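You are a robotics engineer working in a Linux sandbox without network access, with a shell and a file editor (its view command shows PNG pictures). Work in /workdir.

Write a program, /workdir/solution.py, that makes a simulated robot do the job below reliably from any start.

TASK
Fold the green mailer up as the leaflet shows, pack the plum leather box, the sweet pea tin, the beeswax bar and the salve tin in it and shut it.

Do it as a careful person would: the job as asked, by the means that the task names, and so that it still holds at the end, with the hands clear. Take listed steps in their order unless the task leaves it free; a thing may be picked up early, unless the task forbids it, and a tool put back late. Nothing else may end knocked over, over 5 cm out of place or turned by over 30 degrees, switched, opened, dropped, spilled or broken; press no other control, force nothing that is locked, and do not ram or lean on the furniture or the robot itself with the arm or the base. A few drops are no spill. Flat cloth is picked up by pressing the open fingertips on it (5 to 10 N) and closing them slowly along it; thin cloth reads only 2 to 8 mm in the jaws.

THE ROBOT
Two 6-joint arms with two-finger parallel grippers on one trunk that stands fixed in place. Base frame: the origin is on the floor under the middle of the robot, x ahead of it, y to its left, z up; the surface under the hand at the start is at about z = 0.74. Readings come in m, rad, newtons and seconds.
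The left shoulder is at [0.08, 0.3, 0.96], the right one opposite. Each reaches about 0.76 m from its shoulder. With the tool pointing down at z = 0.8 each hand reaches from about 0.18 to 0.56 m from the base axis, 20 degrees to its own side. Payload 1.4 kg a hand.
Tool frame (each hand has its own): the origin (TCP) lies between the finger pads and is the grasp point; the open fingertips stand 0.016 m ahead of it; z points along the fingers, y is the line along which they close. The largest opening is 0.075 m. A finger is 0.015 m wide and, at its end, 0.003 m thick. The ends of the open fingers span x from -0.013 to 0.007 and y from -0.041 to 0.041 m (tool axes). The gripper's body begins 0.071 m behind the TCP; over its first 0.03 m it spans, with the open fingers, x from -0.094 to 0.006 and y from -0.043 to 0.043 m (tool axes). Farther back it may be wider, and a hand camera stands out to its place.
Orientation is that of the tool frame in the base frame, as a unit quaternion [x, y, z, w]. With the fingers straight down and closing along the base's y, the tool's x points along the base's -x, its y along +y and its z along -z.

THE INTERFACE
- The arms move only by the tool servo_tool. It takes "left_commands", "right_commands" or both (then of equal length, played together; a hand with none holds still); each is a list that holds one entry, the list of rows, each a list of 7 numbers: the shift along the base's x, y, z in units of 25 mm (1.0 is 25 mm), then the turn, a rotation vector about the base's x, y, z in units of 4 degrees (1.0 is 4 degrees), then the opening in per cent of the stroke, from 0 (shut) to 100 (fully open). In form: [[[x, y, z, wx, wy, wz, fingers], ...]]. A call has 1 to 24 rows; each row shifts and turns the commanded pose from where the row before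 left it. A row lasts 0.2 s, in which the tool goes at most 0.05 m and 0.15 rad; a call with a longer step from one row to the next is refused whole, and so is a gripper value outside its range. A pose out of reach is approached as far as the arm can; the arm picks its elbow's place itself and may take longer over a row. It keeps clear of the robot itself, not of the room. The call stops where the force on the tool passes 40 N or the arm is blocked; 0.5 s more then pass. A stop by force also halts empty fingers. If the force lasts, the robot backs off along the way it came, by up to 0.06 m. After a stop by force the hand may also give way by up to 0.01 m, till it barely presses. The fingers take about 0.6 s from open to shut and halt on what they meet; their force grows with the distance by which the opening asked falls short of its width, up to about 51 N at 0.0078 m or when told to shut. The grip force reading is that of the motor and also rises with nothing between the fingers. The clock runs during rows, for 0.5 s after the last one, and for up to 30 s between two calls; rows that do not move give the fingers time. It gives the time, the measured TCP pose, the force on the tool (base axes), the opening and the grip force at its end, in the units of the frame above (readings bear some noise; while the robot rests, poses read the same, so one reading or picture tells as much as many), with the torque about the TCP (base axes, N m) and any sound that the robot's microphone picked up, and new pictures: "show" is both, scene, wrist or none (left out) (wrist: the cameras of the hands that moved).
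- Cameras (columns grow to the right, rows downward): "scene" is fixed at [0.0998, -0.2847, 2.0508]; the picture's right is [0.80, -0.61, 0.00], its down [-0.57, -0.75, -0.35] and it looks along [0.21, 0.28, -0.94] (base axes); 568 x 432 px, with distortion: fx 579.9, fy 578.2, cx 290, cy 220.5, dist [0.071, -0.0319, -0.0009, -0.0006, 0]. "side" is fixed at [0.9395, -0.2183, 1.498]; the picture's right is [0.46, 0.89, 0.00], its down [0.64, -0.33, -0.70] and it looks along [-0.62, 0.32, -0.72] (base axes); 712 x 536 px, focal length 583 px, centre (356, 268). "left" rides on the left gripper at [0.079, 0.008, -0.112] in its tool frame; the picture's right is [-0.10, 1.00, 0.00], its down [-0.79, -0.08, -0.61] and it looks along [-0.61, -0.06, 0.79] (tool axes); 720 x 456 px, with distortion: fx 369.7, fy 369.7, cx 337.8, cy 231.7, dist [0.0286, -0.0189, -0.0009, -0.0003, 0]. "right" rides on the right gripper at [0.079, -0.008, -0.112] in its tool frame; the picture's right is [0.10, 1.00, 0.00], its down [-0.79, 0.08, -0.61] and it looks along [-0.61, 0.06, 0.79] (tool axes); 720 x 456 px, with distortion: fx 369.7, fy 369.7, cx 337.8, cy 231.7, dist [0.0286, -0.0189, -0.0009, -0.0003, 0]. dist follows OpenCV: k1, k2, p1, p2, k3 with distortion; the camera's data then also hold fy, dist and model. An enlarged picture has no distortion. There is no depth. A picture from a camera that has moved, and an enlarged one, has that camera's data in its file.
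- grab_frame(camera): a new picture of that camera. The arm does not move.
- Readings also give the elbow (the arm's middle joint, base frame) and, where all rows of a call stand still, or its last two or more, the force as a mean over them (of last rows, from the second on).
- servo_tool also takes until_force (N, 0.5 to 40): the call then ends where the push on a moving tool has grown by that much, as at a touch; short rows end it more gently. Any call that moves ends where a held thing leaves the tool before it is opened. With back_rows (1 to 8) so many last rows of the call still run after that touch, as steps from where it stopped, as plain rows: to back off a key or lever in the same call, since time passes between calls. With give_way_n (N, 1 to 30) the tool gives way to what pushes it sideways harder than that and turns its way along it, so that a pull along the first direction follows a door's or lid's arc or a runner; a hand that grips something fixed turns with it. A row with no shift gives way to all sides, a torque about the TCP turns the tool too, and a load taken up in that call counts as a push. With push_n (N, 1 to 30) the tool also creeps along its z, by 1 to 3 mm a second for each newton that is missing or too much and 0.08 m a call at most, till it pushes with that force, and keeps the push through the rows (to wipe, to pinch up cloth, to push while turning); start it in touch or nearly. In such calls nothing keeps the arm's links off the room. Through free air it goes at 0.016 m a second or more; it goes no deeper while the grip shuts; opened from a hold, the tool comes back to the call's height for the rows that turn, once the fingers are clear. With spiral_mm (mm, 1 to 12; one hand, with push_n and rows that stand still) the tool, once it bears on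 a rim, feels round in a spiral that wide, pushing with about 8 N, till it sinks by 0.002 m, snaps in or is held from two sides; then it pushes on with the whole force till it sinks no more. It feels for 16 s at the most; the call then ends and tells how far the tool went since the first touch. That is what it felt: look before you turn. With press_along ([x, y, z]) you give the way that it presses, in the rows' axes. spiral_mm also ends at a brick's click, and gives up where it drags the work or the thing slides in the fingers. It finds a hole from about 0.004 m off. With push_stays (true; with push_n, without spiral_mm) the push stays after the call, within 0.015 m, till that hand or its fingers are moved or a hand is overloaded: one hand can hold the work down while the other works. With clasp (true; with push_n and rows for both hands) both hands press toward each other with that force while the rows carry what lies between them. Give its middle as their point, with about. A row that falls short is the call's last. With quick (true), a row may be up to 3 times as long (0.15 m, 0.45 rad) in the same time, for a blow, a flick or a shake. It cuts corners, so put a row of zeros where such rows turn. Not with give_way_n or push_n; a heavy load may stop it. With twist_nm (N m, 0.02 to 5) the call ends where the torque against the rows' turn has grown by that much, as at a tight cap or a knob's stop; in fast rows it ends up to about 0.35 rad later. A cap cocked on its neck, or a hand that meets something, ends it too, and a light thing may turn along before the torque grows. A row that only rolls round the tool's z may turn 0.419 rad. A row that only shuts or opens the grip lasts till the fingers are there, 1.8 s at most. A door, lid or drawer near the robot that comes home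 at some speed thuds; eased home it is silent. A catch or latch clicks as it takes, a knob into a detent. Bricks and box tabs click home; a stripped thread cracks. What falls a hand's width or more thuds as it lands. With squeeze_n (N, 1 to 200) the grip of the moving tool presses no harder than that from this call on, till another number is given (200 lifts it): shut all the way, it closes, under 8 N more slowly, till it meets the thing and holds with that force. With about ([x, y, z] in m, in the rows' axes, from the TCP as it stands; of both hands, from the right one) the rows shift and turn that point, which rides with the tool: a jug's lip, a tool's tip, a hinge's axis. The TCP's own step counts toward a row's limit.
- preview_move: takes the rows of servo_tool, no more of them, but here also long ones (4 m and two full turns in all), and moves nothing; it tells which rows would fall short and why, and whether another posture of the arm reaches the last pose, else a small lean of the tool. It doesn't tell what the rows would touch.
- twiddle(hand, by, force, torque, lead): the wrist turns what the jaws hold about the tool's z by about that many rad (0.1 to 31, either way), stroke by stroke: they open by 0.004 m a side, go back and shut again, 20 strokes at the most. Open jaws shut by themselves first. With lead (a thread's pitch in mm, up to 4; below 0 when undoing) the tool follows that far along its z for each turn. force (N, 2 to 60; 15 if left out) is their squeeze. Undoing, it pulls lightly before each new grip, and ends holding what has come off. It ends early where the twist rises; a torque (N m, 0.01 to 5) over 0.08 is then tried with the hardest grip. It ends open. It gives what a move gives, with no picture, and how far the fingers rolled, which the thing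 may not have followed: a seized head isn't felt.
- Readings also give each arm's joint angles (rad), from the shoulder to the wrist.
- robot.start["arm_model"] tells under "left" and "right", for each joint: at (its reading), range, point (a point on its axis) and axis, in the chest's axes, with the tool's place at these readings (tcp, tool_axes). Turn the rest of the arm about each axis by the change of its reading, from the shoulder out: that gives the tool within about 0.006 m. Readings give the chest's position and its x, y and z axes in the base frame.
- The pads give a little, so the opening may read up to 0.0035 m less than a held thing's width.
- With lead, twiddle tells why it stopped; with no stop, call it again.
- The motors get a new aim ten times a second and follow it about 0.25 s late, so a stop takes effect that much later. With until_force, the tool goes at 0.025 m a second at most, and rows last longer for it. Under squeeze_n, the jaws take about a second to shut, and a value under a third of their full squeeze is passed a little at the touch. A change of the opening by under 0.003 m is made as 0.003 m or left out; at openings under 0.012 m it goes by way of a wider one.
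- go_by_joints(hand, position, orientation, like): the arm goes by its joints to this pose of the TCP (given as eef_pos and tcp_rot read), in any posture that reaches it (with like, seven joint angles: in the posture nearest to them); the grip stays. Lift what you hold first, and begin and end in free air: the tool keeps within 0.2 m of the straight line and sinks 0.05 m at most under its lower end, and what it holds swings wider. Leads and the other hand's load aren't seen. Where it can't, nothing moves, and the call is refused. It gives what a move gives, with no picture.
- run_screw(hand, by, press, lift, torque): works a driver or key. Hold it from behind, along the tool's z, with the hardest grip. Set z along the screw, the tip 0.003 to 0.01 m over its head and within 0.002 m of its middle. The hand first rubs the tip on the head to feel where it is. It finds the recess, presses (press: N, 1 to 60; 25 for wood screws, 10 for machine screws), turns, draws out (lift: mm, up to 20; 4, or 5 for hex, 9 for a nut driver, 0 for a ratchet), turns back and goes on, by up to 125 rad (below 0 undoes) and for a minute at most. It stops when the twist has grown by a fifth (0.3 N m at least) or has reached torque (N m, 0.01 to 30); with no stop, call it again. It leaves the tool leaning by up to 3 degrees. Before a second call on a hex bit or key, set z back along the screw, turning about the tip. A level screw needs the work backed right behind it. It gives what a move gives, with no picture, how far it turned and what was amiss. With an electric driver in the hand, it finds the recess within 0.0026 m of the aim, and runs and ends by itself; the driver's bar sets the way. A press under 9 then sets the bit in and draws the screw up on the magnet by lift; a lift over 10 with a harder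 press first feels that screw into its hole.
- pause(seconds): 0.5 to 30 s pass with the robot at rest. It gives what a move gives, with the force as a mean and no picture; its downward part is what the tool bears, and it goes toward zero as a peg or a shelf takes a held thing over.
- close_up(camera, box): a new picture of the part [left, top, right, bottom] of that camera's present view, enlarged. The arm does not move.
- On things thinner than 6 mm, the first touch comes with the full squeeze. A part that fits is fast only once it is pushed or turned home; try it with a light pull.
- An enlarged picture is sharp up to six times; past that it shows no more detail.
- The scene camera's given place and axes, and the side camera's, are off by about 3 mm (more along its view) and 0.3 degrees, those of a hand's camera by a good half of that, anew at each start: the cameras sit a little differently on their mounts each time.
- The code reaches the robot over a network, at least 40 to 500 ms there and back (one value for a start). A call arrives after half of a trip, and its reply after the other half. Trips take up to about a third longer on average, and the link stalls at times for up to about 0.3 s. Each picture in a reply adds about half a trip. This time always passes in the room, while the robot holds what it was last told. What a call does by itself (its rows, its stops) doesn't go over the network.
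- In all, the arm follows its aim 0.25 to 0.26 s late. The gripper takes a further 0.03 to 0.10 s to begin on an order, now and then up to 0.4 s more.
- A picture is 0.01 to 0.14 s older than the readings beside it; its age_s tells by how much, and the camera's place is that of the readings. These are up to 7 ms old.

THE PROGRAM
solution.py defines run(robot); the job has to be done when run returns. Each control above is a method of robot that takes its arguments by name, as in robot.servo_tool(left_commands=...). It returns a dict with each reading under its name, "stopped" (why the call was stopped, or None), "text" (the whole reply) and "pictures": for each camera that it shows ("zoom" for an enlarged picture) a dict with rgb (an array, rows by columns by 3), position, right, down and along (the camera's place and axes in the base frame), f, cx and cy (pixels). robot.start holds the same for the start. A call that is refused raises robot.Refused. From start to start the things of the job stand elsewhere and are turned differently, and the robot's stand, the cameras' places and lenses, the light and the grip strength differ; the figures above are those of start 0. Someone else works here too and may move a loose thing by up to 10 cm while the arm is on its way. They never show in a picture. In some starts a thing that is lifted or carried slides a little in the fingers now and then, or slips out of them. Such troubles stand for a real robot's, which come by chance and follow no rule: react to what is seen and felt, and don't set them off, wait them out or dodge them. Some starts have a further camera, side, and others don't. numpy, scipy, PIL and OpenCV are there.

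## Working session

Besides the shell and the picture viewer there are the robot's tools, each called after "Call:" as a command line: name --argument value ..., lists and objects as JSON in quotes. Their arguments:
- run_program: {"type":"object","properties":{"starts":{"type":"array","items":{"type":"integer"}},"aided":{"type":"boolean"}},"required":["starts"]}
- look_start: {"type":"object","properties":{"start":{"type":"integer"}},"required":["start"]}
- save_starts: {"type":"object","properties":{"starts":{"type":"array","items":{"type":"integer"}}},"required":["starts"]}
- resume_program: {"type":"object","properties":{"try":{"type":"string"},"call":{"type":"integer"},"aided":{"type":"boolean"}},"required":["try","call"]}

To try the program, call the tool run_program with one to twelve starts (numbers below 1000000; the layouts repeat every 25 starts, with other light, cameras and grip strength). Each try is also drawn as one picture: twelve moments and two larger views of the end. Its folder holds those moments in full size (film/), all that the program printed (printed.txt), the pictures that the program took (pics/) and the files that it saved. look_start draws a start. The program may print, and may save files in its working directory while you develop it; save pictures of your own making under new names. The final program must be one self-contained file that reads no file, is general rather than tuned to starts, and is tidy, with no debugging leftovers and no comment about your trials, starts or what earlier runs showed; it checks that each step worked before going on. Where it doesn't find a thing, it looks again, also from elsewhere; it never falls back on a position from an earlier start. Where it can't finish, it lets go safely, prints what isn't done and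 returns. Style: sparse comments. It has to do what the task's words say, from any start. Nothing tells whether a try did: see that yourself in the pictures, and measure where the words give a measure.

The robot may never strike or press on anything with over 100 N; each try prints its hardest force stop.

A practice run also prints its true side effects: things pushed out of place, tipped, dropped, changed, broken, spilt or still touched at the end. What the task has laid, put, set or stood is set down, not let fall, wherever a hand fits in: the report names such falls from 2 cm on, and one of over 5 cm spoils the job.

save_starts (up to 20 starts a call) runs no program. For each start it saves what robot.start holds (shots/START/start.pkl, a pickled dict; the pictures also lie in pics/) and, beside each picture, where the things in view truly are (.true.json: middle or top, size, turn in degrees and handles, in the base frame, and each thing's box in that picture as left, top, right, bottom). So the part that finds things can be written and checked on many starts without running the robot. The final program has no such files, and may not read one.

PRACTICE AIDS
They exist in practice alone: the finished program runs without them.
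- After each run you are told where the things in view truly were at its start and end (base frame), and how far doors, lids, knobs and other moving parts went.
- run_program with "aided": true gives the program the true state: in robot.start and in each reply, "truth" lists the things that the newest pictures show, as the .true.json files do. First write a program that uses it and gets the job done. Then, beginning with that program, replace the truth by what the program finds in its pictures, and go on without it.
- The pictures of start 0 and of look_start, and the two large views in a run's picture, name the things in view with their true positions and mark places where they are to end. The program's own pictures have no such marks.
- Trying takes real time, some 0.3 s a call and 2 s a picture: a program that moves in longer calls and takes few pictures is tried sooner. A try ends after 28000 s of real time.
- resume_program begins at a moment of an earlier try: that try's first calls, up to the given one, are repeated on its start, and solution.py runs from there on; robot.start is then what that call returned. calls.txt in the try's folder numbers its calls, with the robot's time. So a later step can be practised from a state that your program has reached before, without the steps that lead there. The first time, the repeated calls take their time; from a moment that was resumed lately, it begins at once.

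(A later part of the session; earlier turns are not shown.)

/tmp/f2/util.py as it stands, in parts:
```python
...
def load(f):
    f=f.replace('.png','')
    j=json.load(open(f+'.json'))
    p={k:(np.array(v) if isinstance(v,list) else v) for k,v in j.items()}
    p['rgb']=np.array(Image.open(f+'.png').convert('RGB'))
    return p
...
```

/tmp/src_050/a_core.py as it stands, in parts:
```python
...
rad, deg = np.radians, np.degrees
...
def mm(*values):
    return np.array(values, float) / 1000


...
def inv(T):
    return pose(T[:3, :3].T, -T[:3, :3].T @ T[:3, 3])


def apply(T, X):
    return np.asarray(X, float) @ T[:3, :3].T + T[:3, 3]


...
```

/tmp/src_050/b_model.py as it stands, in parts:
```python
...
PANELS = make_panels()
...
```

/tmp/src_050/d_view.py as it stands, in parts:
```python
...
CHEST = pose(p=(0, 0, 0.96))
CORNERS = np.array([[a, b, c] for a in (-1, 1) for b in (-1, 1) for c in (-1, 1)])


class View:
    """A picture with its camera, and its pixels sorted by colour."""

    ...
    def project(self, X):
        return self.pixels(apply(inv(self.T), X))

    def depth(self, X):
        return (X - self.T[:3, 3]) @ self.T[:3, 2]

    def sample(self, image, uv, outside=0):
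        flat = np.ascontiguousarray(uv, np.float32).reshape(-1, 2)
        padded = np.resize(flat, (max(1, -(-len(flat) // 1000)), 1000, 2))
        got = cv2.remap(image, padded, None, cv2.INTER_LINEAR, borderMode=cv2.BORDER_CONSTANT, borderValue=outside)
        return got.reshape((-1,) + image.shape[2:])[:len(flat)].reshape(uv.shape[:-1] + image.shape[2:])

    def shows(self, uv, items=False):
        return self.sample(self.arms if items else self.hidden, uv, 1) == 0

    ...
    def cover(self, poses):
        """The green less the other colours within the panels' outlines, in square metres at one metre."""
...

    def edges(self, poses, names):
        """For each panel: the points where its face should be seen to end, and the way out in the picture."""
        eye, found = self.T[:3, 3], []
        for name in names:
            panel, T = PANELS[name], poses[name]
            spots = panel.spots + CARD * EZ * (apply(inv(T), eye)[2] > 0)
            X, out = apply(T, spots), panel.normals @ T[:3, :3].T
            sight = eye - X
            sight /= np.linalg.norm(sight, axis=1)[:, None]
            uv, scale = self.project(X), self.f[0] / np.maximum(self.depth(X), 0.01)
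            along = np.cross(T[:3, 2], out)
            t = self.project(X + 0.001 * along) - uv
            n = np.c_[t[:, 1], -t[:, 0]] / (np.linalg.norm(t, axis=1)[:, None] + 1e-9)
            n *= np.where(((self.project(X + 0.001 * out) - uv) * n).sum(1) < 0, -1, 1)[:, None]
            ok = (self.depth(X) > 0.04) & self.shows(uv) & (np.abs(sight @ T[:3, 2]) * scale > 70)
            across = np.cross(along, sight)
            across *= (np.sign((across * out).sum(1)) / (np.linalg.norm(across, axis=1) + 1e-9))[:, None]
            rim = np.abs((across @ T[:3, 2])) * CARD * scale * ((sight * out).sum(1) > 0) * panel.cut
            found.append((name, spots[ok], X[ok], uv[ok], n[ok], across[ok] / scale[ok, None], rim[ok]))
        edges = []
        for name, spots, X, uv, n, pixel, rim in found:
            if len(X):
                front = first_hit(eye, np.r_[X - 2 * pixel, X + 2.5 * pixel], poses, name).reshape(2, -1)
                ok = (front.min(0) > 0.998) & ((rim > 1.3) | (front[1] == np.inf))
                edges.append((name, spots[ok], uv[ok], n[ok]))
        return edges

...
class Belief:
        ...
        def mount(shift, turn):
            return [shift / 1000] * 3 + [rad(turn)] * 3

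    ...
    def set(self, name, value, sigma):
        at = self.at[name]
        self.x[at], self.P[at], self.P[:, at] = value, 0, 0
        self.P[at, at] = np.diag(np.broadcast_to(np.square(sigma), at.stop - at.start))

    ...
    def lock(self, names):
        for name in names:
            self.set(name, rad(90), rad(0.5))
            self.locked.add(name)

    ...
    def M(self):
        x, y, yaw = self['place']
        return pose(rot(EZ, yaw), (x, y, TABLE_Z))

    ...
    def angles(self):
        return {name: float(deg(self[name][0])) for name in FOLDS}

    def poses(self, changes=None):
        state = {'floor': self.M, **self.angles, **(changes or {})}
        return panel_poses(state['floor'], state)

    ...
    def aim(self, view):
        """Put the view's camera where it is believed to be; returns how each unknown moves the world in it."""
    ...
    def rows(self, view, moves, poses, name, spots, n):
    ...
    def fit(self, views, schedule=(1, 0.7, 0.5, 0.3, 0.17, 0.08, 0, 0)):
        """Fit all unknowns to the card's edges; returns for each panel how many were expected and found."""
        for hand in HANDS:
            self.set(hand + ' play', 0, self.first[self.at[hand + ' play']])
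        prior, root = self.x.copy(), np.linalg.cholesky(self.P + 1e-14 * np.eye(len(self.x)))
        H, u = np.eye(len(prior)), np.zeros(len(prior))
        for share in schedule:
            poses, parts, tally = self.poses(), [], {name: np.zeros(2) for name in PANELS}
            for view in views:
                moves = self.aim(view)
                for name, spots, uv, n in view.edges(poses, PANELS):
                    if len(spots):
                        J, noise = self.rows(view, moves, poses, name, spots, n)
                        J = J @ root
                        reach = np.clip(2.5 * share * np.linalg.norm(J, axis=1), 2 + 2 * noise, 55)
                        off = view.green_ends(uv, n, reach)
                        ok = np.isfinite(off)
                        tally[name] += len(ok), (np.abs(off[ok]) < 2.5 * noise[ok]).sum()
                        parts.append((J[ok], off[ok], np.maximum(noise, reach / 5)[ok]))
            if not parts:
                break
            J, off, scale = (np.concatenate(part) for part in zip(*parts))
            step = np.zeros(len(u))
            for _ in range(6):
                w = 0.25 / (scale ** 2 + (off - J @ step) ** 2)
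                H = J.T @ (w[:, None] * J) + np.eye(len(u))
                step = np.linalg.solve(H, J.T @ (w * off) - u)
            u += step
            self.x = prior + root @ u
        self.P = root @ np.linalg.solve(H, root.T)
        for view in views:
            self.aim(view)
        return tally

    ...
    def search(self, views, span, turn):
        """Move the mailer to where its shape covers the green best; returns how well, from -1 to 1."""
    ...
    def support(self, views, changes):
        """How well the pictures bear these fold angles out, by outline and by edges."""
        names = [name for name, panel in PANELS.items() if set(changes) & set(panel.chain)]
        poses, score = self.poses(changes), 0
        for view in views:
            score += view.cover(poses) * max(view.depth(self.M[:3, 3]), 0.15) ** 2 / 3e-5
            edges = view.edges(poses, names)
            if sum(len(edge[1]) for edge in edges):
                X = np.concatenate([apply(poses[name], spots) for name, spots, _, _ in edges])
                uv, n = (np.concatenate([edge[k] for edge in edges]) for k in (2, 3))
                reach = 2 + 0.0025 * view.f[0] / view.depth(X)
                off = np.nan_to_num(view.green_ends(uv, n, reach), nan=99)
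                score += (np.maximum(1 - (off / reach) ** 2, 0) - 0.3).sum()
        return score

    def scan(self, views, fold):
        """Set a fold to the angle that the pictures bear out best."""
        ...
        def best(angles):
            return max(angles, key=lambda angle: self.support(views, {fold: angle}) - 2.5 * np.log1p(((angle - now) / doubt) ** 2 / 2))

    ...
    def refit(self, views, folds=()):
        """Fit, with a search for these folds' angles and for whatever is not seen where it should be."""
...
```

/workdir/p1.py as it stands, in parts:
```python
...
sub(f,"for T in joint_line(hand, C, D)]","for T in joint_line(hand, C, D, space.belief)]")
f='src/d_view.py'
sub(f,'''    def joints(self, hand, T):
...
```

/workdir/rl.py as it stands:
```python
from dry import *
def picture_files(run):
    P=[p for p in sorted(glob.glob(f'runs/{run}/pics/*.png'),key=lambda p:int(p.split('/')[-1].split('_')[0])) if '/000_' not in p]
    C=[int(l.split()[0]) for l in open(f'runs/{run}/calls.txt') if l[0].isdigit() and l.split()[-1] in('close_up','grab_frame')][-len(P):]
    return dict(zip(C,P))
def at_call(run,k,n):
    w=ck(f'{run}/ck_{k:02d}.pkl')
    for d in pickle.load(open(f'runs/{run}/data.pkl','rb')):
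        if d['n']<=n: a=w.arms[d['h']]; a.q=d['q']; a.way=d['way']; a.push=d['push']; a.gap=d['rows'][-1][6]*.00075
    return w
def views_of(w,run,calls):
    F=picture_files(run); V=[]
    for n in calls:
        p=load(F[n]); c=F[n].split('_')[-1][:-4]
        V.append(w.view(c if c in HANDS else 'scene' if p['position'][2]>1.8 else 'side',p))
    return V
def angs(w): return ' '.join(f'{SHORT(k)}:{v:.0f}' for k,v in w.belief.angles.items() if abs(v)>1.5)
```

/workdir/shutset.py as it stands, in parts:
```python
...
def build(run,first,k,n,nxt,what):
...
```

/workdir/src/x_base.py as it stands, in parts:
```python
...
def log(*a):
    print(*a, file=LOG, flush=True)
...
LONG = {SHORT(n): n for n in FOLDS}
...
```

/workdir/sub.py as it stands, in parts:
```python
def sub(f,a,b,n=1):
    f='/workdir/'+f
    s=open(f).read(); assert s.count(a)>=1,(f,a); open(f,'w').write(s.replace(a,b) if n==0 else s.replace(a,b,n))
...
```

View /workdir/pics/a.png

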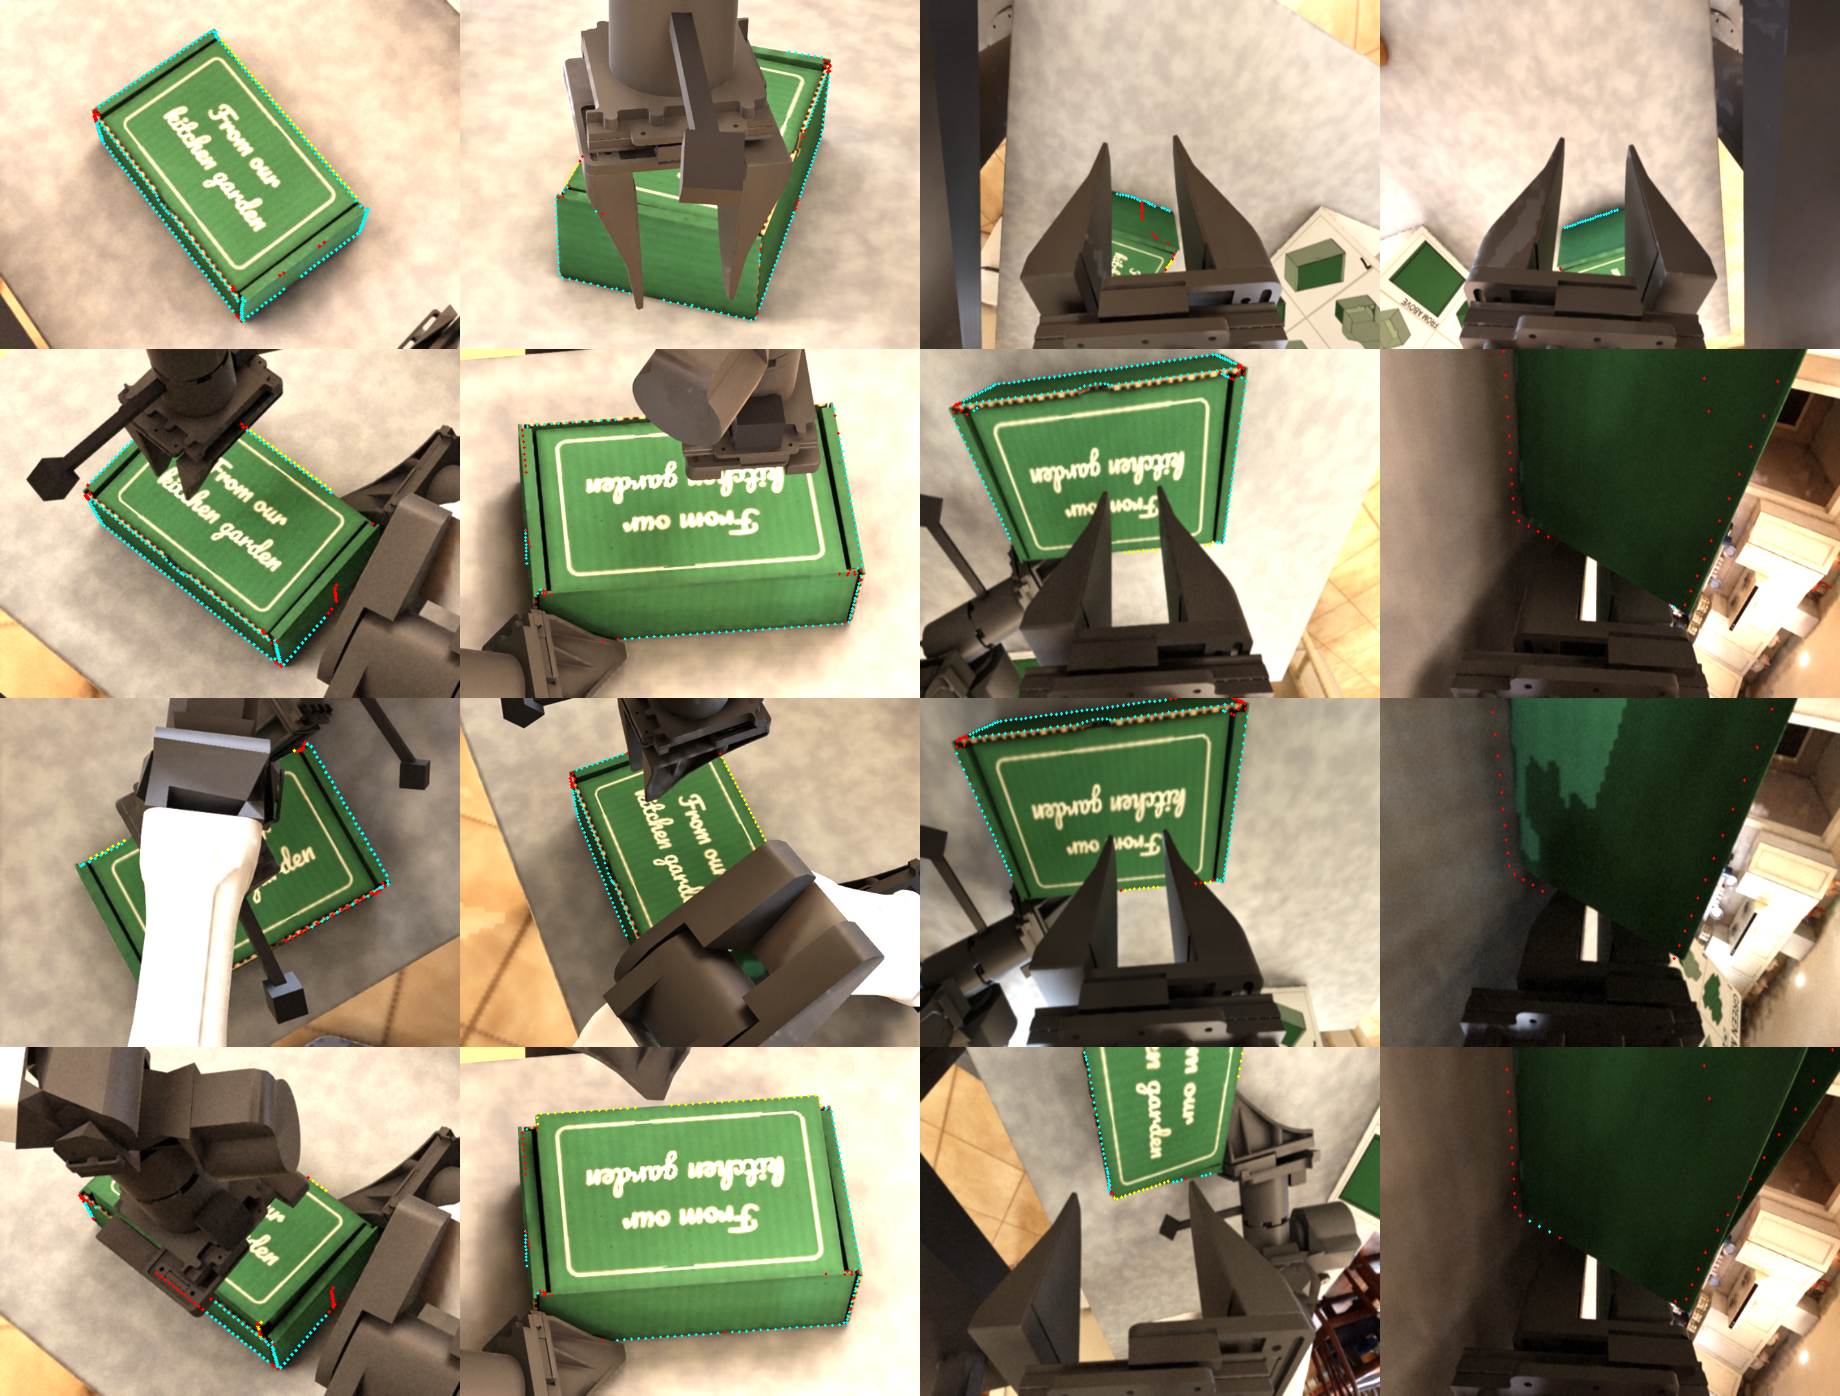

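```bash
cd /workdir && export OMP_NUM_THREADS=1 && python3 - <<'EOF'
from sub import *
f='src/d_view.py'
sub(f,"""        names = [name for name, panel in PANELS.items() if set(changes) & set(panel.chain)]
""","""        names = [name for name, panel in PANELS.items() if set(changes) & set(panel.chain) or 'lid' in changes and name in self.locked]
""")
sub(f,"""        for view in views:
            self.aim(view)
        return tally


def poor""","""        for view in views:
            self.aim(view)
        return tally

    def decide(self, views, guesses):
        \"\"\"Refit from each of these guesses at the fold angles, wherever the mailer has slid, and keep the best.\"\"\"
        x, P, fits = self.x.copy(), self.P.copy(), []
        for guess in guesses:
            self.x, self.P = x.copy(), P.copy()
            for fold, angle in guess.items():
                self.set(fold, rad(angle), rad(8))
            for view in views:
                self.aim(view)
            self.search(views, 0.064, 0.24)
            tally = self.refit(views, guess)
            fits.append((self.support(views, self.angles), self.x, self.P, tally))
            log('   guess', guess, round(fits[-1][0]), {fold: round(self.angles[fold]) for fold in guess}, sum(tally.values()))
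        _, self.x, self.P, tally = max(fits, key=itemgetter(0))
        for view in views:
            self.aim(view)
        return tally


def poor""")
EOF
cat > u2.py <<'EOF'
from shutset import *
S=pickle.load(open('shutset.pkl','rb'))
G=[dict(lid=88,tuck=92),dict(lid=48,tuck=69),dict(lid=16,tuck=66)]
VERB[0]=int(os.environ.get('V',0))
for i in eval(sys.argv[1]):
    w=build(*S[i]); b=w.belief; b.lock(['front','back']); V=views_of(w,w.run,w.calls); t0=time.process_time()
    t=b.decide(V,G); a=b.angles
    print(i,w.tag,((b['place']-w.goalplace)*(1e3,1e3,57.3)).round().tolist(),[f"{w.ang[k]:.0f}({a[LONG[k]]:.0f})" for k in('lid','tuck','Lwing','Rwing')],sum(t.values()),f'{time.process_time()-t0:.0f}s',flush=True)
EOF
V=1 timeout 500 python3 u2.py "[0,1,2,5,6,7,9,10,11,12,15,16,20,21,22,23,25,26,31,32,34,35,36,41,46,47,48,49]"; cat t11.txt
```

```text
   guess {'lid': 88, 'tuck': 92} 1075 {'lid': 35, 'tuck': 94} [225. 125.]
   guess {'lid': 48, 'tuck': 69} 1206 {'lid': 21, 'tuck': 74} [193. 145.]
   guess {'lid': 16, 'tuck': 66} 1206 {'lid': 21, 'tuck': 74} [193. 145.]
0 start200 33 shut the lid 1 [3.0, -0.0, -0.0] ['20(21)', '78(74)', '91(91)', '94(94)'] [193. 145.] 11s
   guess {'lid': 88, 'tuck': 92} 1263 {'lid': 83, 'tuck': 93} [200. 163.]
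   guess {'lid': 48, 'tuck': 69} 1258 {'lid': 92, 'tuck': 81} [237. 196.]
   guess {'lid': 16, 'tuck': 66} 1111 {'lid': 31, 'tuck': 7} [239. 158.]
1 start200 34 shut the lid 2 [3.0, -1.0, 0.0] ['81(83)', '97(93)', '91(90)', '94(94)'] [200. 163.] 23s
   guess {'lid': 88, 'tuck': 92} 1701 {'lid': 85, 'tuck': 90} [403. 345.]
   guess {'lid': 48, 'tuck': 69} 1647 {'lid': 92, 'tuck': 82} [366. 310.]
   guess {'lid': 16, 'tuck': 66} 1348 {'lid': -17, 'tuck': 66} [466. 349.]
2 start200 35 press the lid  [2.0, 1.0, 0.0] ['91(85)', '89(90)', '91(91)', '93(94)'] [403. 345.] 15s
   guess {'lid': 88, 'tuck': 92} 1768 {'lid': 22, 'tuck': 79} [530. 412.]
   guess {'lid': 48, 'tuck': 69} 1768 {'lid': 22, 'tuck': 79} [530. 412.]
   guess {'lid': 16, 'tuck': 66} 1771 {'lid': 22, 'tuck': 80} [529. 421.]
5 start201 30 shut the lid 1 [0.0, -3.0, 0.0] ['21(22)', '81(80)', '89(89)', '93(93)'] [529. 421.] 20s
   guess {'lid': 88, 'tuck': 92} 1474 {'lid': 86, 'tuck': 88} [357. 261.]
   guess {'lid': 48, 'tuck': 69} 1457 {'lid': 92, 'tuck': 84} [355. 239.]
   guess {'lid': 16, 'tuck': 66} 1219 {'lid': 29, 'tuck': 1} [385. 240.]
6 start201 31 shut the lid 2 [0.0, -2.0, 0.0] ['87(86)', '93(88)', '89(89)', '93(92)'] [357. 261.] 17s
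   guess {'lid': 88, 'tuck': 92} 2273 {'lid': 86, 'tuck': 89} [607. 514.]
   guess {'lid': 48, 'tuck': 69} 2141 {'lid': 92, 'tuck': 84} [629. 497.]
   guess {'lid': 16, 'tuck': 66} 1887 {'lid': 17, 'tuck': 10} [678. 472.]
7 start201 32 press the lid  [0.0, -2.0, 0.0] ['91(86)', '89(89)', '89(89)', '93(92)'] [607. 514.] 20s
   guess {'lid': 88, 'tuck': 92} 1412 {'lid': 92, 'tuck': 96} [482. 414.]
   guess {'lid': 48, 'tuck': 69} 1295 {'lid': 20, 'tuck': 119} [487. 362.]
   guess {'lid': 16, 'tuck': 66} 1292 {'lid': 17, 'tuck': 108} [475. 372.]
9 start201 34 take the hands [1.0, -2.0, 0.0] ['91(92)', '89(96)', '89(89)', '93(92)'] [482. 414.] 22s
   guess {'lid': 88, 'tuck': 92} 1020 {'lid': 18, 'tuck': 79} [181. 135.]
   guess {'lid': 48, 'tuck': 69} 1020 {'lid': 18, 'tuck': 77} [182. 134.]
   guess {'lid': 16, 'tuck': 66} 1020 {'lid': 18, 'tuck': 78} [183. 136.]
10 start205 32 shut the lid 1 [3.0, -4.0, 0.0] ['17(18)', '81(78)', '93(93)', '94(94)'] [183. 136.] 11s
   guess {'lid': 88, 'tuck': 92} 1194 {'lid': 81, 'tuck': 92} [260. 195.]
   guess {'lid': 48, 'tuck': 69} 1195 {'lid': 81, 'tuck': 90} [261. 194.]
   guess {'lid': 16, 'tuck': 66} 1198 {'lid': 73, 'tuck': 105} [264. 183.]
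11 start205 33 shut the lid 2 [2.0, -4.0, 0.0] ['81(73)', '98(105)', '93(93)', '94(94)'] [264. 183.] 9s
   guess {'lid': 88, 'tuck': 92} 964 {'lid': 83, 'tuck': 91} [246. 190.]
   guess {'lid': 48, 'tuck': 69} 963 {'lid': 92, 'tuck': 82} [258. 203.]
   guess {'lid': 16, 'tuck': 66} 940 {'lid': 72, 'tuck': 100} [258. 173.]
12 start205 34 shut the lid 3 [2.0, -4.0, -0.0] ['91(83)', '89(91)', '93(93)', '94(94)'] [246. 190.] 9s
   guess {'lid': 88, 'tuck': 92} 1685 {'lid': 44, 'tuck': 70} [294. 239.]
   guess {'lid': 48, 'tuck': 69} 1688 {'lid': 44, 'tuck': 70} [294. 240.]
   guess {'lid': 16, 'tuck': 66} 1687 {'lid': 44, 'tuck': 70} [295. 236.]
15 start208 28 shut the lid 1 [5.0, -1.0, 0.0] ['44(44)', '70(70)', '93(92)', '90(90)'] [294. 240.] 13s
   guess {'lid': 88, 'tuck': 92} 1666 {'lid': 50, 'tuck': 70} [260. 203.]
   guess {'lid': 48, 'tuck': 69} 1669 {'lid': 49, 'tuck': 70} [260. 215.]
   guess {'lid': 16, 'tuck': 66} 1668 {'lid': 49, 'tuck': 70} [262. 217.]
16 start208 29 shut the lid 2 [5.0, -1.0, 1.0] ['48(49)', '69(70)', '93(92)', '90(90)'] [260. 215.] 17s
   guess {'lid': 88, 'tuck': 92} 1350 {'lid': 19, 'tuck': 73} [319. 262.]
   guess {'lid': 48, 'tuck': 69} 1354 {'lid': 19, 'tuck': 72} [321. 265.]
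   guess {'lid': 16, 'tuck': 66} 1350 {'lid': 19, 'tuck': 73} [319. 262.]
20 start210 33 shut the lid 1 [1.0, 0.0, 0.0] ['17(19)', '76(72)', '90(90)', '94(93)'] [321. 265.] 19s
   guess {'lid': 88, 'tuck': 92} 1055 {'lid': 80, 'tuck': 91} [245.  23.]
   guess {'lid': 48, 'tuck': 69} 1973 {'lid': 57, 'tuck': 54} [270. 204.]
   guess {'lid': 16, 'tuck': 66} 1975 {'lid': 57, 'tuck': 56} [271. 202.]
21 start210 34 shut the lid 2 [2.0, 0.0, -0.0] ['56(57)', '59(56)', '90(90)', '94(93)'] [271. 202.] 16s
   guess {'lid': 88, 'tuck': 92} 1351 {'lid': 83, 'tuck': 90} [375. 264.]
   guess {'lid': 48, 'tuck': 69} 1358 {'lid': 82, 'tuck': 122} [332. 256.]
   guess {'lid': 16, 'tuck': 66} 1350 {'lid': 82, 'tuck': 90} [375. 263.]
22 start210 35 shut the lid 3 [2.0, 1.0, 1.0] ['85(82)', '94(122)', '90(90)', '94(94)'] [332. 256.] 18s
   guess {'lid': 88, 'tuck': 92} 1237 {'lid': 24, 'tuck': 70} [226. 180.]
   guess {'lid': 48, 'tuck': 69} 1238 {'lid': 24, 'tuck': 70} [226. 181.]
   guess {'lid': 16, 'tuck': 66} 1236 {'lid': 24, 'tuck': 71} [221. 181.]
23 start211 27 shut the lid 1 [-7.0, 1.0, -1.0] ['22(24)', '74(70)', '89(89)', '92(92)'] [226. 181.] 17s
   guess {'lid': 88, 'tuck': 92} 1655 {'lid': 80, 'tuck': 93} [359. 245.]
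   guess {'lid': 48, 'tuck': 69} 1646 {'lid': 80, 'tuck': 91} [378. 245.]
   guess {'lid': 16, 'tuck': 66} 1669 {'lid': 80, 'tuck': 115} [372. 256.]
25 start213 34 shut the lid 1 [-3.0, 0.0, 0.0] ['80(80)', '98(115)', '92(92)', '93(77)'] [372. 256.] 17s
   guess {'lid': 88, 'tuck': 92} 2180 {'lid': 92, 'tuck': 94} [548. 436.]
   guess {'lid': 48, 'tuck': 69} 2180 {'lid': 92, 'tuck': 94} [548. 436.]
   guess {'lid': 16, 'tuck': 66} 2175 {'lid': 89, 'tuck': 119} [530. 428.]
26 start213 35 press the lid  [-2.0, -1.0, 0.0] ['91(92)', '89(94)', '92(92)', '93(92)'] [548. 436.] 17s
   guess {'lid': 88, 'tuck': 92} 1455 {'lid': 25, 'tuck': 73} [242. 156.]
   guess {'lid': 48, 'tuck': 69} 1495 {'lid': 24, 'tuck': 10} [232. 148.]
   guess {'lid': 16, 'tuck': 66} 1566 {'lid': 18, 'tuck': 55} [215. 174.]
31 start215 29 shut the lid 1 [-4.0, 0.0, -0.0] ['16(18)', '59(55)', '89(89)', '94(93)'] [215. 174.] 28s
   guess {'lid': 88, 'tuck': 92} 1414 {'lid': 24, 'tuck': 79} [281. 191.]
   guess {'lid': 48, 'tuck': 69} 1520 {'lid': 17, 'tuck': 66} [263. 210.]
   guess {'lid': 16, 'tuck': 66} 1520 {'lid': 17, 'tuck': 66} [263. 210.]
32 start215 30 shut the lid 2 [-4.0, 0.0, -0.0] ['16(17)', '69(66)', '89(89)', '94(93)'] [263. 210.] 13s
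   guess {'lid': 88, 'tuck': 92} 1655 {'lid': 46, 'tuck': 66} [167. 123.]
   guess {'lid': 48, 'tuck': 69} 1655 {'lid': 46, 'tuck': 66} [167. 123.]
   guess {'lid': 16, 'tuck': 66} 1654 {'lid': 46, 'tuck': 66} [168. 124.]
34 start217 27 shut the lid 1 [-2.0, -1.0, -1.0] ['46(46)', '67(66)', '84(83)', '97(98)'] [167. 123.] 7s
   guess {'lid': 88, 'tuck': 92} 1136 {'lid': 80, 'tuck': 97} [182. 128.]
   guess {'lid': 48, 'tuck': 69} 1046 {'lid': 92, 'tuck': 81} [207. 134.]
   guess {'lid': 16, 'tuck': 66} 901 {'lid': 33, 'tuck': -4} [228. 136.]
35 start217 28 shut the lid 2 [-1.0, -0.0, -1.0] ['83(80)', '96(97)', '84(83)', '97(98)'] [182. 128.] 10s
   guess {'lid': 88, 'tuck': 92} 1650 {'lid': 84, 'tuck': 90} [379. 284.]
   guess {'lid': 48, 'tuck': 69} 1651 {'lid': 84, 'tuck': 90} [379. 284.]
   guess {'lid': 16, 'tuck': 66} 1658 {'lid': 81, 'tuck': 119} [410. 294.]
36 start217 29 press the lid  [-1.0, 0.0, -1.0] ['91(81)', '89(119)', '89(83)', '97(98)'] [410. 294.] 15s
   guess {'lid': 88, 'tuck': 92} 1914 {'lid': 18, 'tuck': 67} [281. 205.]
   guess {'lid': 48, 'tuck': 69} 1931 {'lid': 18, 'tuck': 63} [284. 234.]
   guess {'lid': 16, 'tuck': 66} 1920 {'lid': 17, 'tuck': 64} [283. 228.]
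41 start220 28 shut the lid 1 [-1.0, 2.0, 1.0] ['16(18)', '65(63)', '91(90)', '94(94)'] [284. 234.] 14s
   guess {'lid': 88, 'tuck': 92} 2175 {'lid': 36, 'tuck': 73} [401. 250.]
   guess {'lid': 48, 'tuck': 69} 2179 {'lid': 36, 'tuck': 73} [390. 253.]
   guess {'lid': 16, 'tuck': 66} 2178 {'lid': 36, 'tuck': 73} [389. 255.]
46 start223 35 shut the lid 1 [3.0, -1.0, 0.0] ['34(36)', '73(73)', '90(89)', '91(90)'] [390. 253.] 21s
   guess {'lid': 88, 'tuck': 92} 1882 {'lid': 32, 'tuck': 78} [393. 215.]
   guess {'lid': 48, 'tuck': 69} 2121 {'lid': 47, 'tuck': 73} [389. 241.]
   guess {'lid': 16, 'tuck': 66} 2130 {'lid': 46, 'tuck': 74} [388. 261.]
47 start223 36 shut the lid 2 [2.0, -2.0, -1.0] ['46(46)', '73(74)', '90(89)', '91(90)'] [388. 261.] 20s
   guess {'lid': 88, 'tuck': 92} 1568 {'lid': 82, 'tuck': 135} [353. 287.]
   guess {'lid': 48, 'tuck': 69} 1546 {'lid': 82, 'tuck': 93} [326. 230.]
   guess {'lid': 16, 'tuck': 66} 1545 {'lid': 82, 'tuck': 98} [321. 246.]
48 start223 37 shut the lid 3 [3.0, -2.0, -1.0] ['82(82)', '97(135)', '90(89)', '91(90)'] [353. 287.] 19s
   guess {'lid': 88, 'tuck': 92} 2008 {'lid': 82, 'tuck': 91} [456. 365.]
   guess {'lid': 48, 'tuck': 69} 1923 {'lid': 92, 'tuck': 82} [453. 332.]
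   guess {'lid': 16, 'tuck': 66} 1695 {'lid': -26, 'tuck': 120} [482. 349.]
49 start223 38 press the lid  [4.0, -1.0, -1.0] ['91(82)', '89(91)', '90(89)', '91(90)'] [456. 365.] 21s
0 [0.98, 0.73, 0.93, 0.98, 0.92, 0.96, 0.94, 0.96, 0.97, 0.95, 1.0, 0.93] {'s1': 40.3, 's1b': 47.0, 'lowt': 68.0, 'l2': 44.8, 't2': 113.5, 'n2': 12.2, 'l3': 56.2, 't3': 113.3, 'n3': 23.4, 'l4': 70.6, 't4': 112.1, 'n4': 31.6, 'fx': 4.3, 'fz': 3.2, 'extra': -0.7, 'gain': 0.8} (np.float64(0.9596666666666667), [(np.float64(0.96), np.float64(0.008)), (np.float64(0.968), np.float64(0.004))])
1 [0.97, 0.95, 0.85, 0.94, 0.98, 0.95, 0.9, 0.87, 0.97, 0.92, 0.9, 0.95] {'s1': 41.7, 's1b': 46.9, 'lowt': 66.2, 'l2': 45.0, 't2': 114.5, 'n2': 13.3, 'l3': 58.7, 't3': 115.0, 'n3': 23.6, 'l4': 71.1, 't4': 111.5, 'n4': 31.8, 'fx': 4.5, 'fz': 3.1, 'extra': -2.8, 'gain': 0.9} (np.float64(0.9676666666666667), [(np.float64(0.972), np.float64(0.008)), (np.float64(0.968), np.float64(0.004))])
```

```bash
cd /workdir && export OMP_NUM_THREADS=1 && cat > u3.py <<'EOF'
from shutset import *
S=pickle.load(open('shutset.pkl','rb')); rows=[]
for i in (9,14,26,36,49,4):
    w=build(*S[i]); b=w.belief; b.lock(['front','back']); b['place'][:]=w.goalplace
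    b.set('lid',rad(91),.001); b.set('tuck',rad(89),.001); b['back'][:]=rad(90.7); b.locked|={'lid','tuck'}; V=views_of(w,w.run,w.calls); b.refit(V)
    T=b.poses()['lid']; xs,ys=np.arange(125,275,.5),np.arange(-115,115,.5); G=np.stack([*np.meshgrid(xs,ys,indexing='ij'),np.zeros((len(xs),len(ys)))],-1)/1000
    out=[]
    for v in V[:4]:
        uv=v.project(apply(T,G.reshape(-1,3))); im=v.sample(v.rgb,uv).reshape(*G.shape[:2],3); out.append(np.clip(im*1.3,0,255).astype(np.uint8))
        ok=v.shows(uv).reshape(G.shape[:2]); L=np.where(ok,im[...,0],np.nan)
        import warnings; warnings.simplefilter('ignore')
        px=np.nanmedian(L[:,np.abs(ys)<70],1); py=np.nanmedian(L[(xs>160)&(xs<240)],0)
        pk=lambda p,c,a,b_:(lambda m:(float(c[m][np.nanargmax(p[m])]),int(np.nanmax(p[m]))) if np.isfinite(p[m]).any() else None)((c>a)&(c<b_))
        print(i,v.camera,pk(px,xs,138,160),pk(px,xs,240,260),pk(py,ys,-93,-75),pk(py,ys,75,93),np.nanmedian(L))
    rows.append(np.hstack(out))
Image.fromarray(np.vstack(rows[:4])).save('pics/a.png')
EOF
python3 u3.py
```

```text
9 side (146.5, 202) (254.0, 215) (-85.0, 220) (84.5, 205) 74.04705
9 side None (256.0, 102) None None 70.35222
9 left (146.0, 140) None None (85.0, 129) 53.85744
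9 right None None (-85.0, 153) None 64.507034
14 side (146.0, 201) (253.5, 209) (-84.5, 212) (84.5, 204) 65.37984
14 side None (254.0, 206) (-84.0, 196) None 63.95379
14 left (145.0, 96) None None (85.0, 147) 64.76108
14 right (146.0, 199) None (-84.5, 185) None 86.03858
26 side (146.0, 166) (253.0, 190) (-84.0, 187) (84.0, 191) 61.080154
26 scene (145.0, 216) (252.5, 234) (-85.5, 235) (84.0, 244) 75.94624
26 left (146.0, 149) (252.5, 175) (-85.0, 160) (84.0, 180) 57.97594
26 right (157.5, 19) None (-89.0, 18) (92.0, 20) 19.38047
36 scene (145.0, 116) (253.5, 149) (-84.5, 148) (84.5, 168) 42.616882
36 side (146.0, 173) (253.5, 167) None (85.0, 175) 50.97836
36 left (146.0, 134) (253.0, 137) (-85.0, 128) (84.5, 148) 42.873203
36 right (159.5, 14) None (-82.0, 15) (92.5, 18) 15.079334
49 side (146.5, 227) (254.0, 237) None (84.5, 232) 79.8693
49 side (145.5, 207) (252.5, 212) (-83.5, 218) (85.0, 218) 69.65641
49 left (156.0, 46) None (-87.0, 46) (75.5, 44) 46.125465
49 right (145.5, 163) (253.0, 189) (-85.0, 186) (85.0, 184) 65.93173
4 side (145.5, 184) (252.5, 187) None (84.0, 182) 59.42997
4 side None (252.5, 204) (-84.0, 203) (91.5, 72) 62.742157
4 left (159.5, 39) None (-75.5, 41) (91.5, 38) 39.994396
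4 right (145.5, 182) (253.0, 227) (-84.0, 221) (85.0, 215) 75.91077
```

View /workdir/pics/a.png

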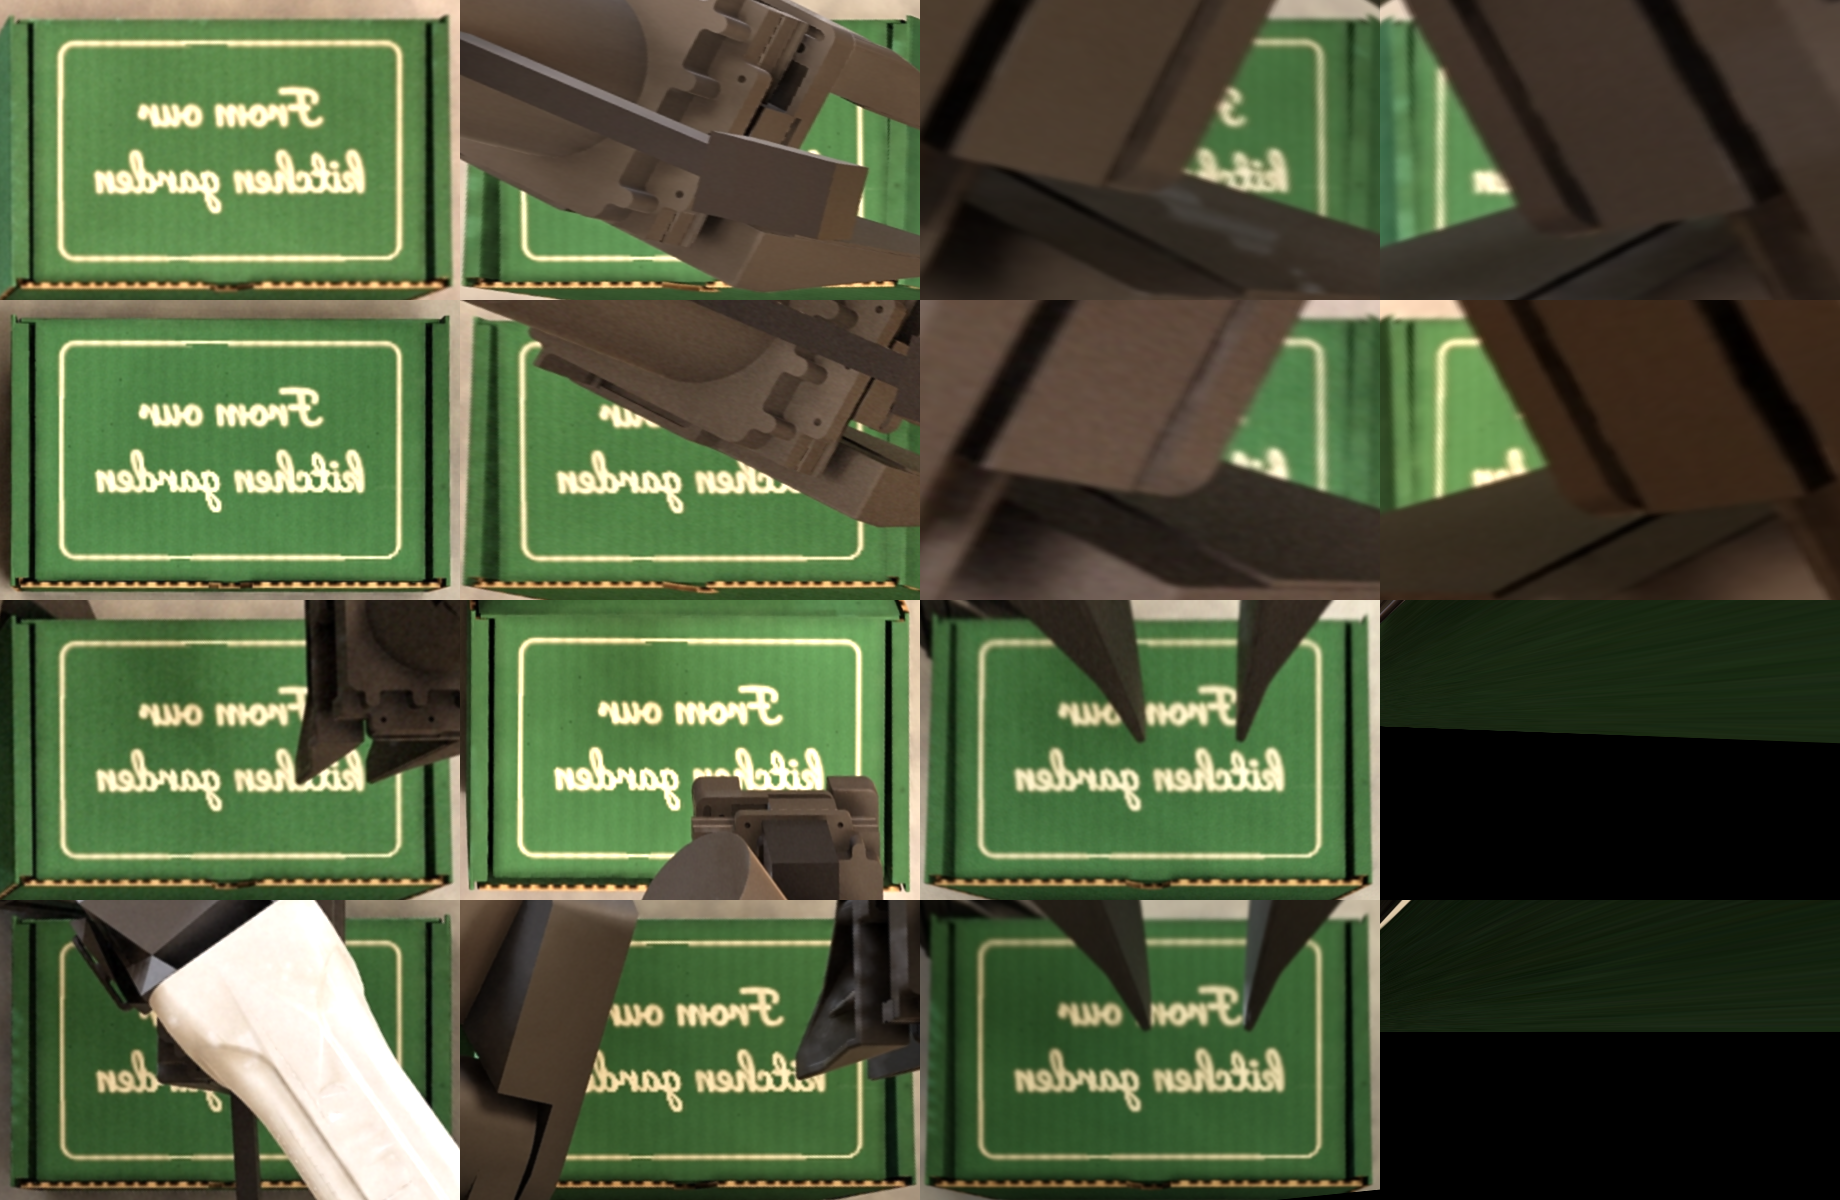

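```bash
cd /workdir && export OMP_NUM_THREADS=1 && python3 - <<'EOF'
from sub import *
f='src/d_view.py'
sub(f,"""CORNERS = np.array([[a, b, c] for a in (-1, 1) for b in (-1, 1) for c in (-1, 1)])
""","""CORNERS = np.array([[a, b, c] for a in (-1, 1) for b in (-1, 1) for c in (-1, 1)])
# The pale frame printed on the lid's outside: points on the line, each with one to either side of it.
FRAME = np.array([[mm(x + d, y, 0) for d in (0, -4, 4)] for x in (145.8, 253.2) for y in range(-75, 76, 5)]
                 + [[mm(x, y + d, 0) for d in (0, -4, 4)] for y in (-84.5, 84.5) for x in range(155, 246, 5)])
""")
sub(f,"""    def edges(self, poses, names):""","""    def frame(self, lid):
        \"\"\"How many points of the printed frame are seen where this pose of the lid puts them.\"\"\"
        X = apply(lid, FRAME)
        uv = self.project(X)
        light = self.sample(self.tone, uv)[..., 0]
        seen = self.shows(uv, True).all(1) & (self.depth(X[:, 0]) > 0.05) & (apply(inv(lid), self.T[:3, 3])[2] < -0.03)
        return np.clip((light[:, 0] - light[:, 1:].max(1)) / 0.5, 0, 1) @ seen

    def edges(self, poses, names):""")
sub(f,"""            score += view.cover(poses) * max(view.depth(self.M[:3, 3]), 0.15) ** 2 / 3e-5
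""","""            score += view.cover(poses) * max(view.depth(self.M[:3, 3]), 0.15) ** 2 / 3e-5 + 3 * ('lid' in changes and view.frame(poses['lid']))
""")
sub(f,"tally = self.refit(views, guess)","tally = self.refit(views, ['lid'])")
sub(f,"""        _, self.x, self.P, tally = max(fits, key=itemgetter(0))
        for view in views:
            self.aim(view)
        return tally
""","""        _, self.x, self.P, tally = max(fits, key=itemgetter(0))
        for view in views:
            self.aim(view)
        self.scan(views, 'lid')
        return tally
""")
sub('rl.py',"'scene' if p['position'][2]>1.8 else 'side'","min(w.fixed,key=lambda k:np.linalg.norm(w.fixed[k].mount[:3,3]-p['position']))")
EOF
grep -n "def apply" -A3 src/a_core.py; timeout 560 python3 u2.py "[1,2,6,7,9,11,12,14,22,25,26,35,36,48,49,0,5,15,21,31,34,46]"; cat t11.txt | cut -c1-60,280-
```

```text
62:def apply(T, X):
63-    return np.asarray(X, float) @ T[:3, :3].T + T[:3, 3]
64-
65-
1 start200 34 shut the lid 2 [-1.0, -0.0, 0.0] ['81(82)', '97(91)', '91(91)', '94(94)'] [212. 168.] 21s
2 start200 35 press the lid  [-0.0, -0.0, 0.0] ['91(92)', '89(92)', '91(91)', '93(94)'] [427. 347.] 17s
6 start201 31 shut the lid 2 [0.0, 1.0, 0.0] ['87(88)', '93(88)', '89(89)', '93(92)'] [349. 256.] 19s
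7 start201 32 press the lid  [1.0, 1.0, 0.0] ['91(91)', '89(92)', '89(89)', '93(92)'] [621. 499.] 23s
9 start201 34 take the hands [1.0, 1.0, 0.0] ['91(92)', '89(83)', '89(89)', '93(92)'] [417. 348.] 11s
11 start205 33 shut the lid 2 [-1.0, -0.0, 0.0] ['81(81)', '98(92)', '93(93)', '94(94)'] [259. 193.] 11s
12 start205 34 shut the lid 3 [-0.0, -1.0, -0.0] ['91(91)', '89(92)', '93(93)', '94(94)'] [243. 198.] 12s
14 start205 36 take the hands [-0.0, -0.0, -0.0] ['91(91)', '89(91)', '93(93)', '94(94)'] [379. 324.] 17s
22 start210 35 shut the lid 3 [-1.0, 1.0, 1.0] ['85(84)', '94(91)', '90(90)', '94(94)'] [402. 284.] 10s
25 start213 34 shut the lid 1 [0.0, -0.0, 1.0] ['80(80)', '98(97)', '92(92)', '93(92)'] [352. 248.] 12s
26 start213 35 press the lid  [1.0, -0.0, 0.0] ['91(91)', '89(95)', '92(92)', '93(92)'] [543. 434.] 14s
35 start217 28 shut the lid 2 [-1.0, 0.0, -1.0] ['83(83)', '96(96)', '84(83)', '97(98)'] [180. 128.] 10s
36 start217 29 press the lid  [-0.0, 0.0, -1.0] ['91(91)', '89(92)', '89(83)', '97(98)'] [408. 286.] 14s
48 start223 37 shut the lid 3 [0.0, 0.0, -1.0] ['82(82)', '97(135)', '90(89)', '91(90)'] [353. 287.] 14s
49 start223 38 press the lid  [1.0, 1.0, -1.0] ['91(92)', '89(92)', '90(89)', '91(90)'] [472. 366.] 25s
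0 start200 33 shut the lid 1 [0.0, -0.0, -0.0] ['20(20)', '78(75)', '91(91)', '94(94)'] [195. 141.] 12s
5 start201 30 shut the lid 1 [0.0, -0.0, -0.0] ['21(22)', '81(79)', '89(90)', '93(93)'] [534. 415.] 22s
15 start208 28 shut the lid 1 [-0.0, -0.0, -0.0] ['44(44)', '70(71)', '93(92)', '90(90)'] [310. 256.] 16s
21 start210 34 shut the lid 2 [-1.0, 0.0, 0.0] ['56(55)', '59(59)', '90(90)', '94(93)'] [276. 220.] 16s
31 start215 29 shut the lid 1 [-0.0, -0.0, 0.0] ['16(17)', '59(53)', '89(89)', '94(94)'] [240. 186.] 27s
34 start217 27 shut the lid 1 [-2.0, -0.0, -1.0] ['46(47)', '67(66)', '84(83)', '97(98)'] [169. 125.] 9s
46 start223 35 shut the lid 1 [0.0, -0.0, -0.0] ['34(35)', '73(73)', '90(89)', '91(90)'] [388. 252.] 20s
0 [0.98, 0.73, 0.93, 0.98, 0.92, 0.96, 0.94, 0.96, 0.97, 0.9float64(0.9596666666666667), [(np.float64(0.96), np.float64(0.008)), (np.float64(0.968), np.float64(0.004))])
1 [0.97, 0.95, 0.85, 0.94, 0.98, 0.95, 0.9, 0.87, 0.97, 0.92loat64(0.9676666666666667), [(np.float64(0.972), np.float64(0.008)), (np.float64(0.968), np.float64(0.004))])
2 [0.96, 0.97, 0.95, 0.97, 0.98, 0.96, 0.97, 0.96, 0.95, 0.9.float64(0.9723333333333333), [(np.float64(0.972), np.float64(0.0)), (np.float64(0.976), np.float64(0.004))])
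3 [0.93, 0.96, 0.96, 0.94, 0.96, 0.93, 0.97, 0.95, 0.95, 0.9.float64(0.9576666666666667), [(np.float64(0.956), np.float64(0.016)), (np.float64(0.976), np.float64(0.004))])
4 [0.97, 0.96, 0.95, 0.95, 0.86, 0.97, 0.96, 0.79, 0.99, 0.9.float64(0.9706666666666667), [(np.float64(0.968), np.float64(0.012)), (np.float64(0.988), np.float64(0.004))])
```

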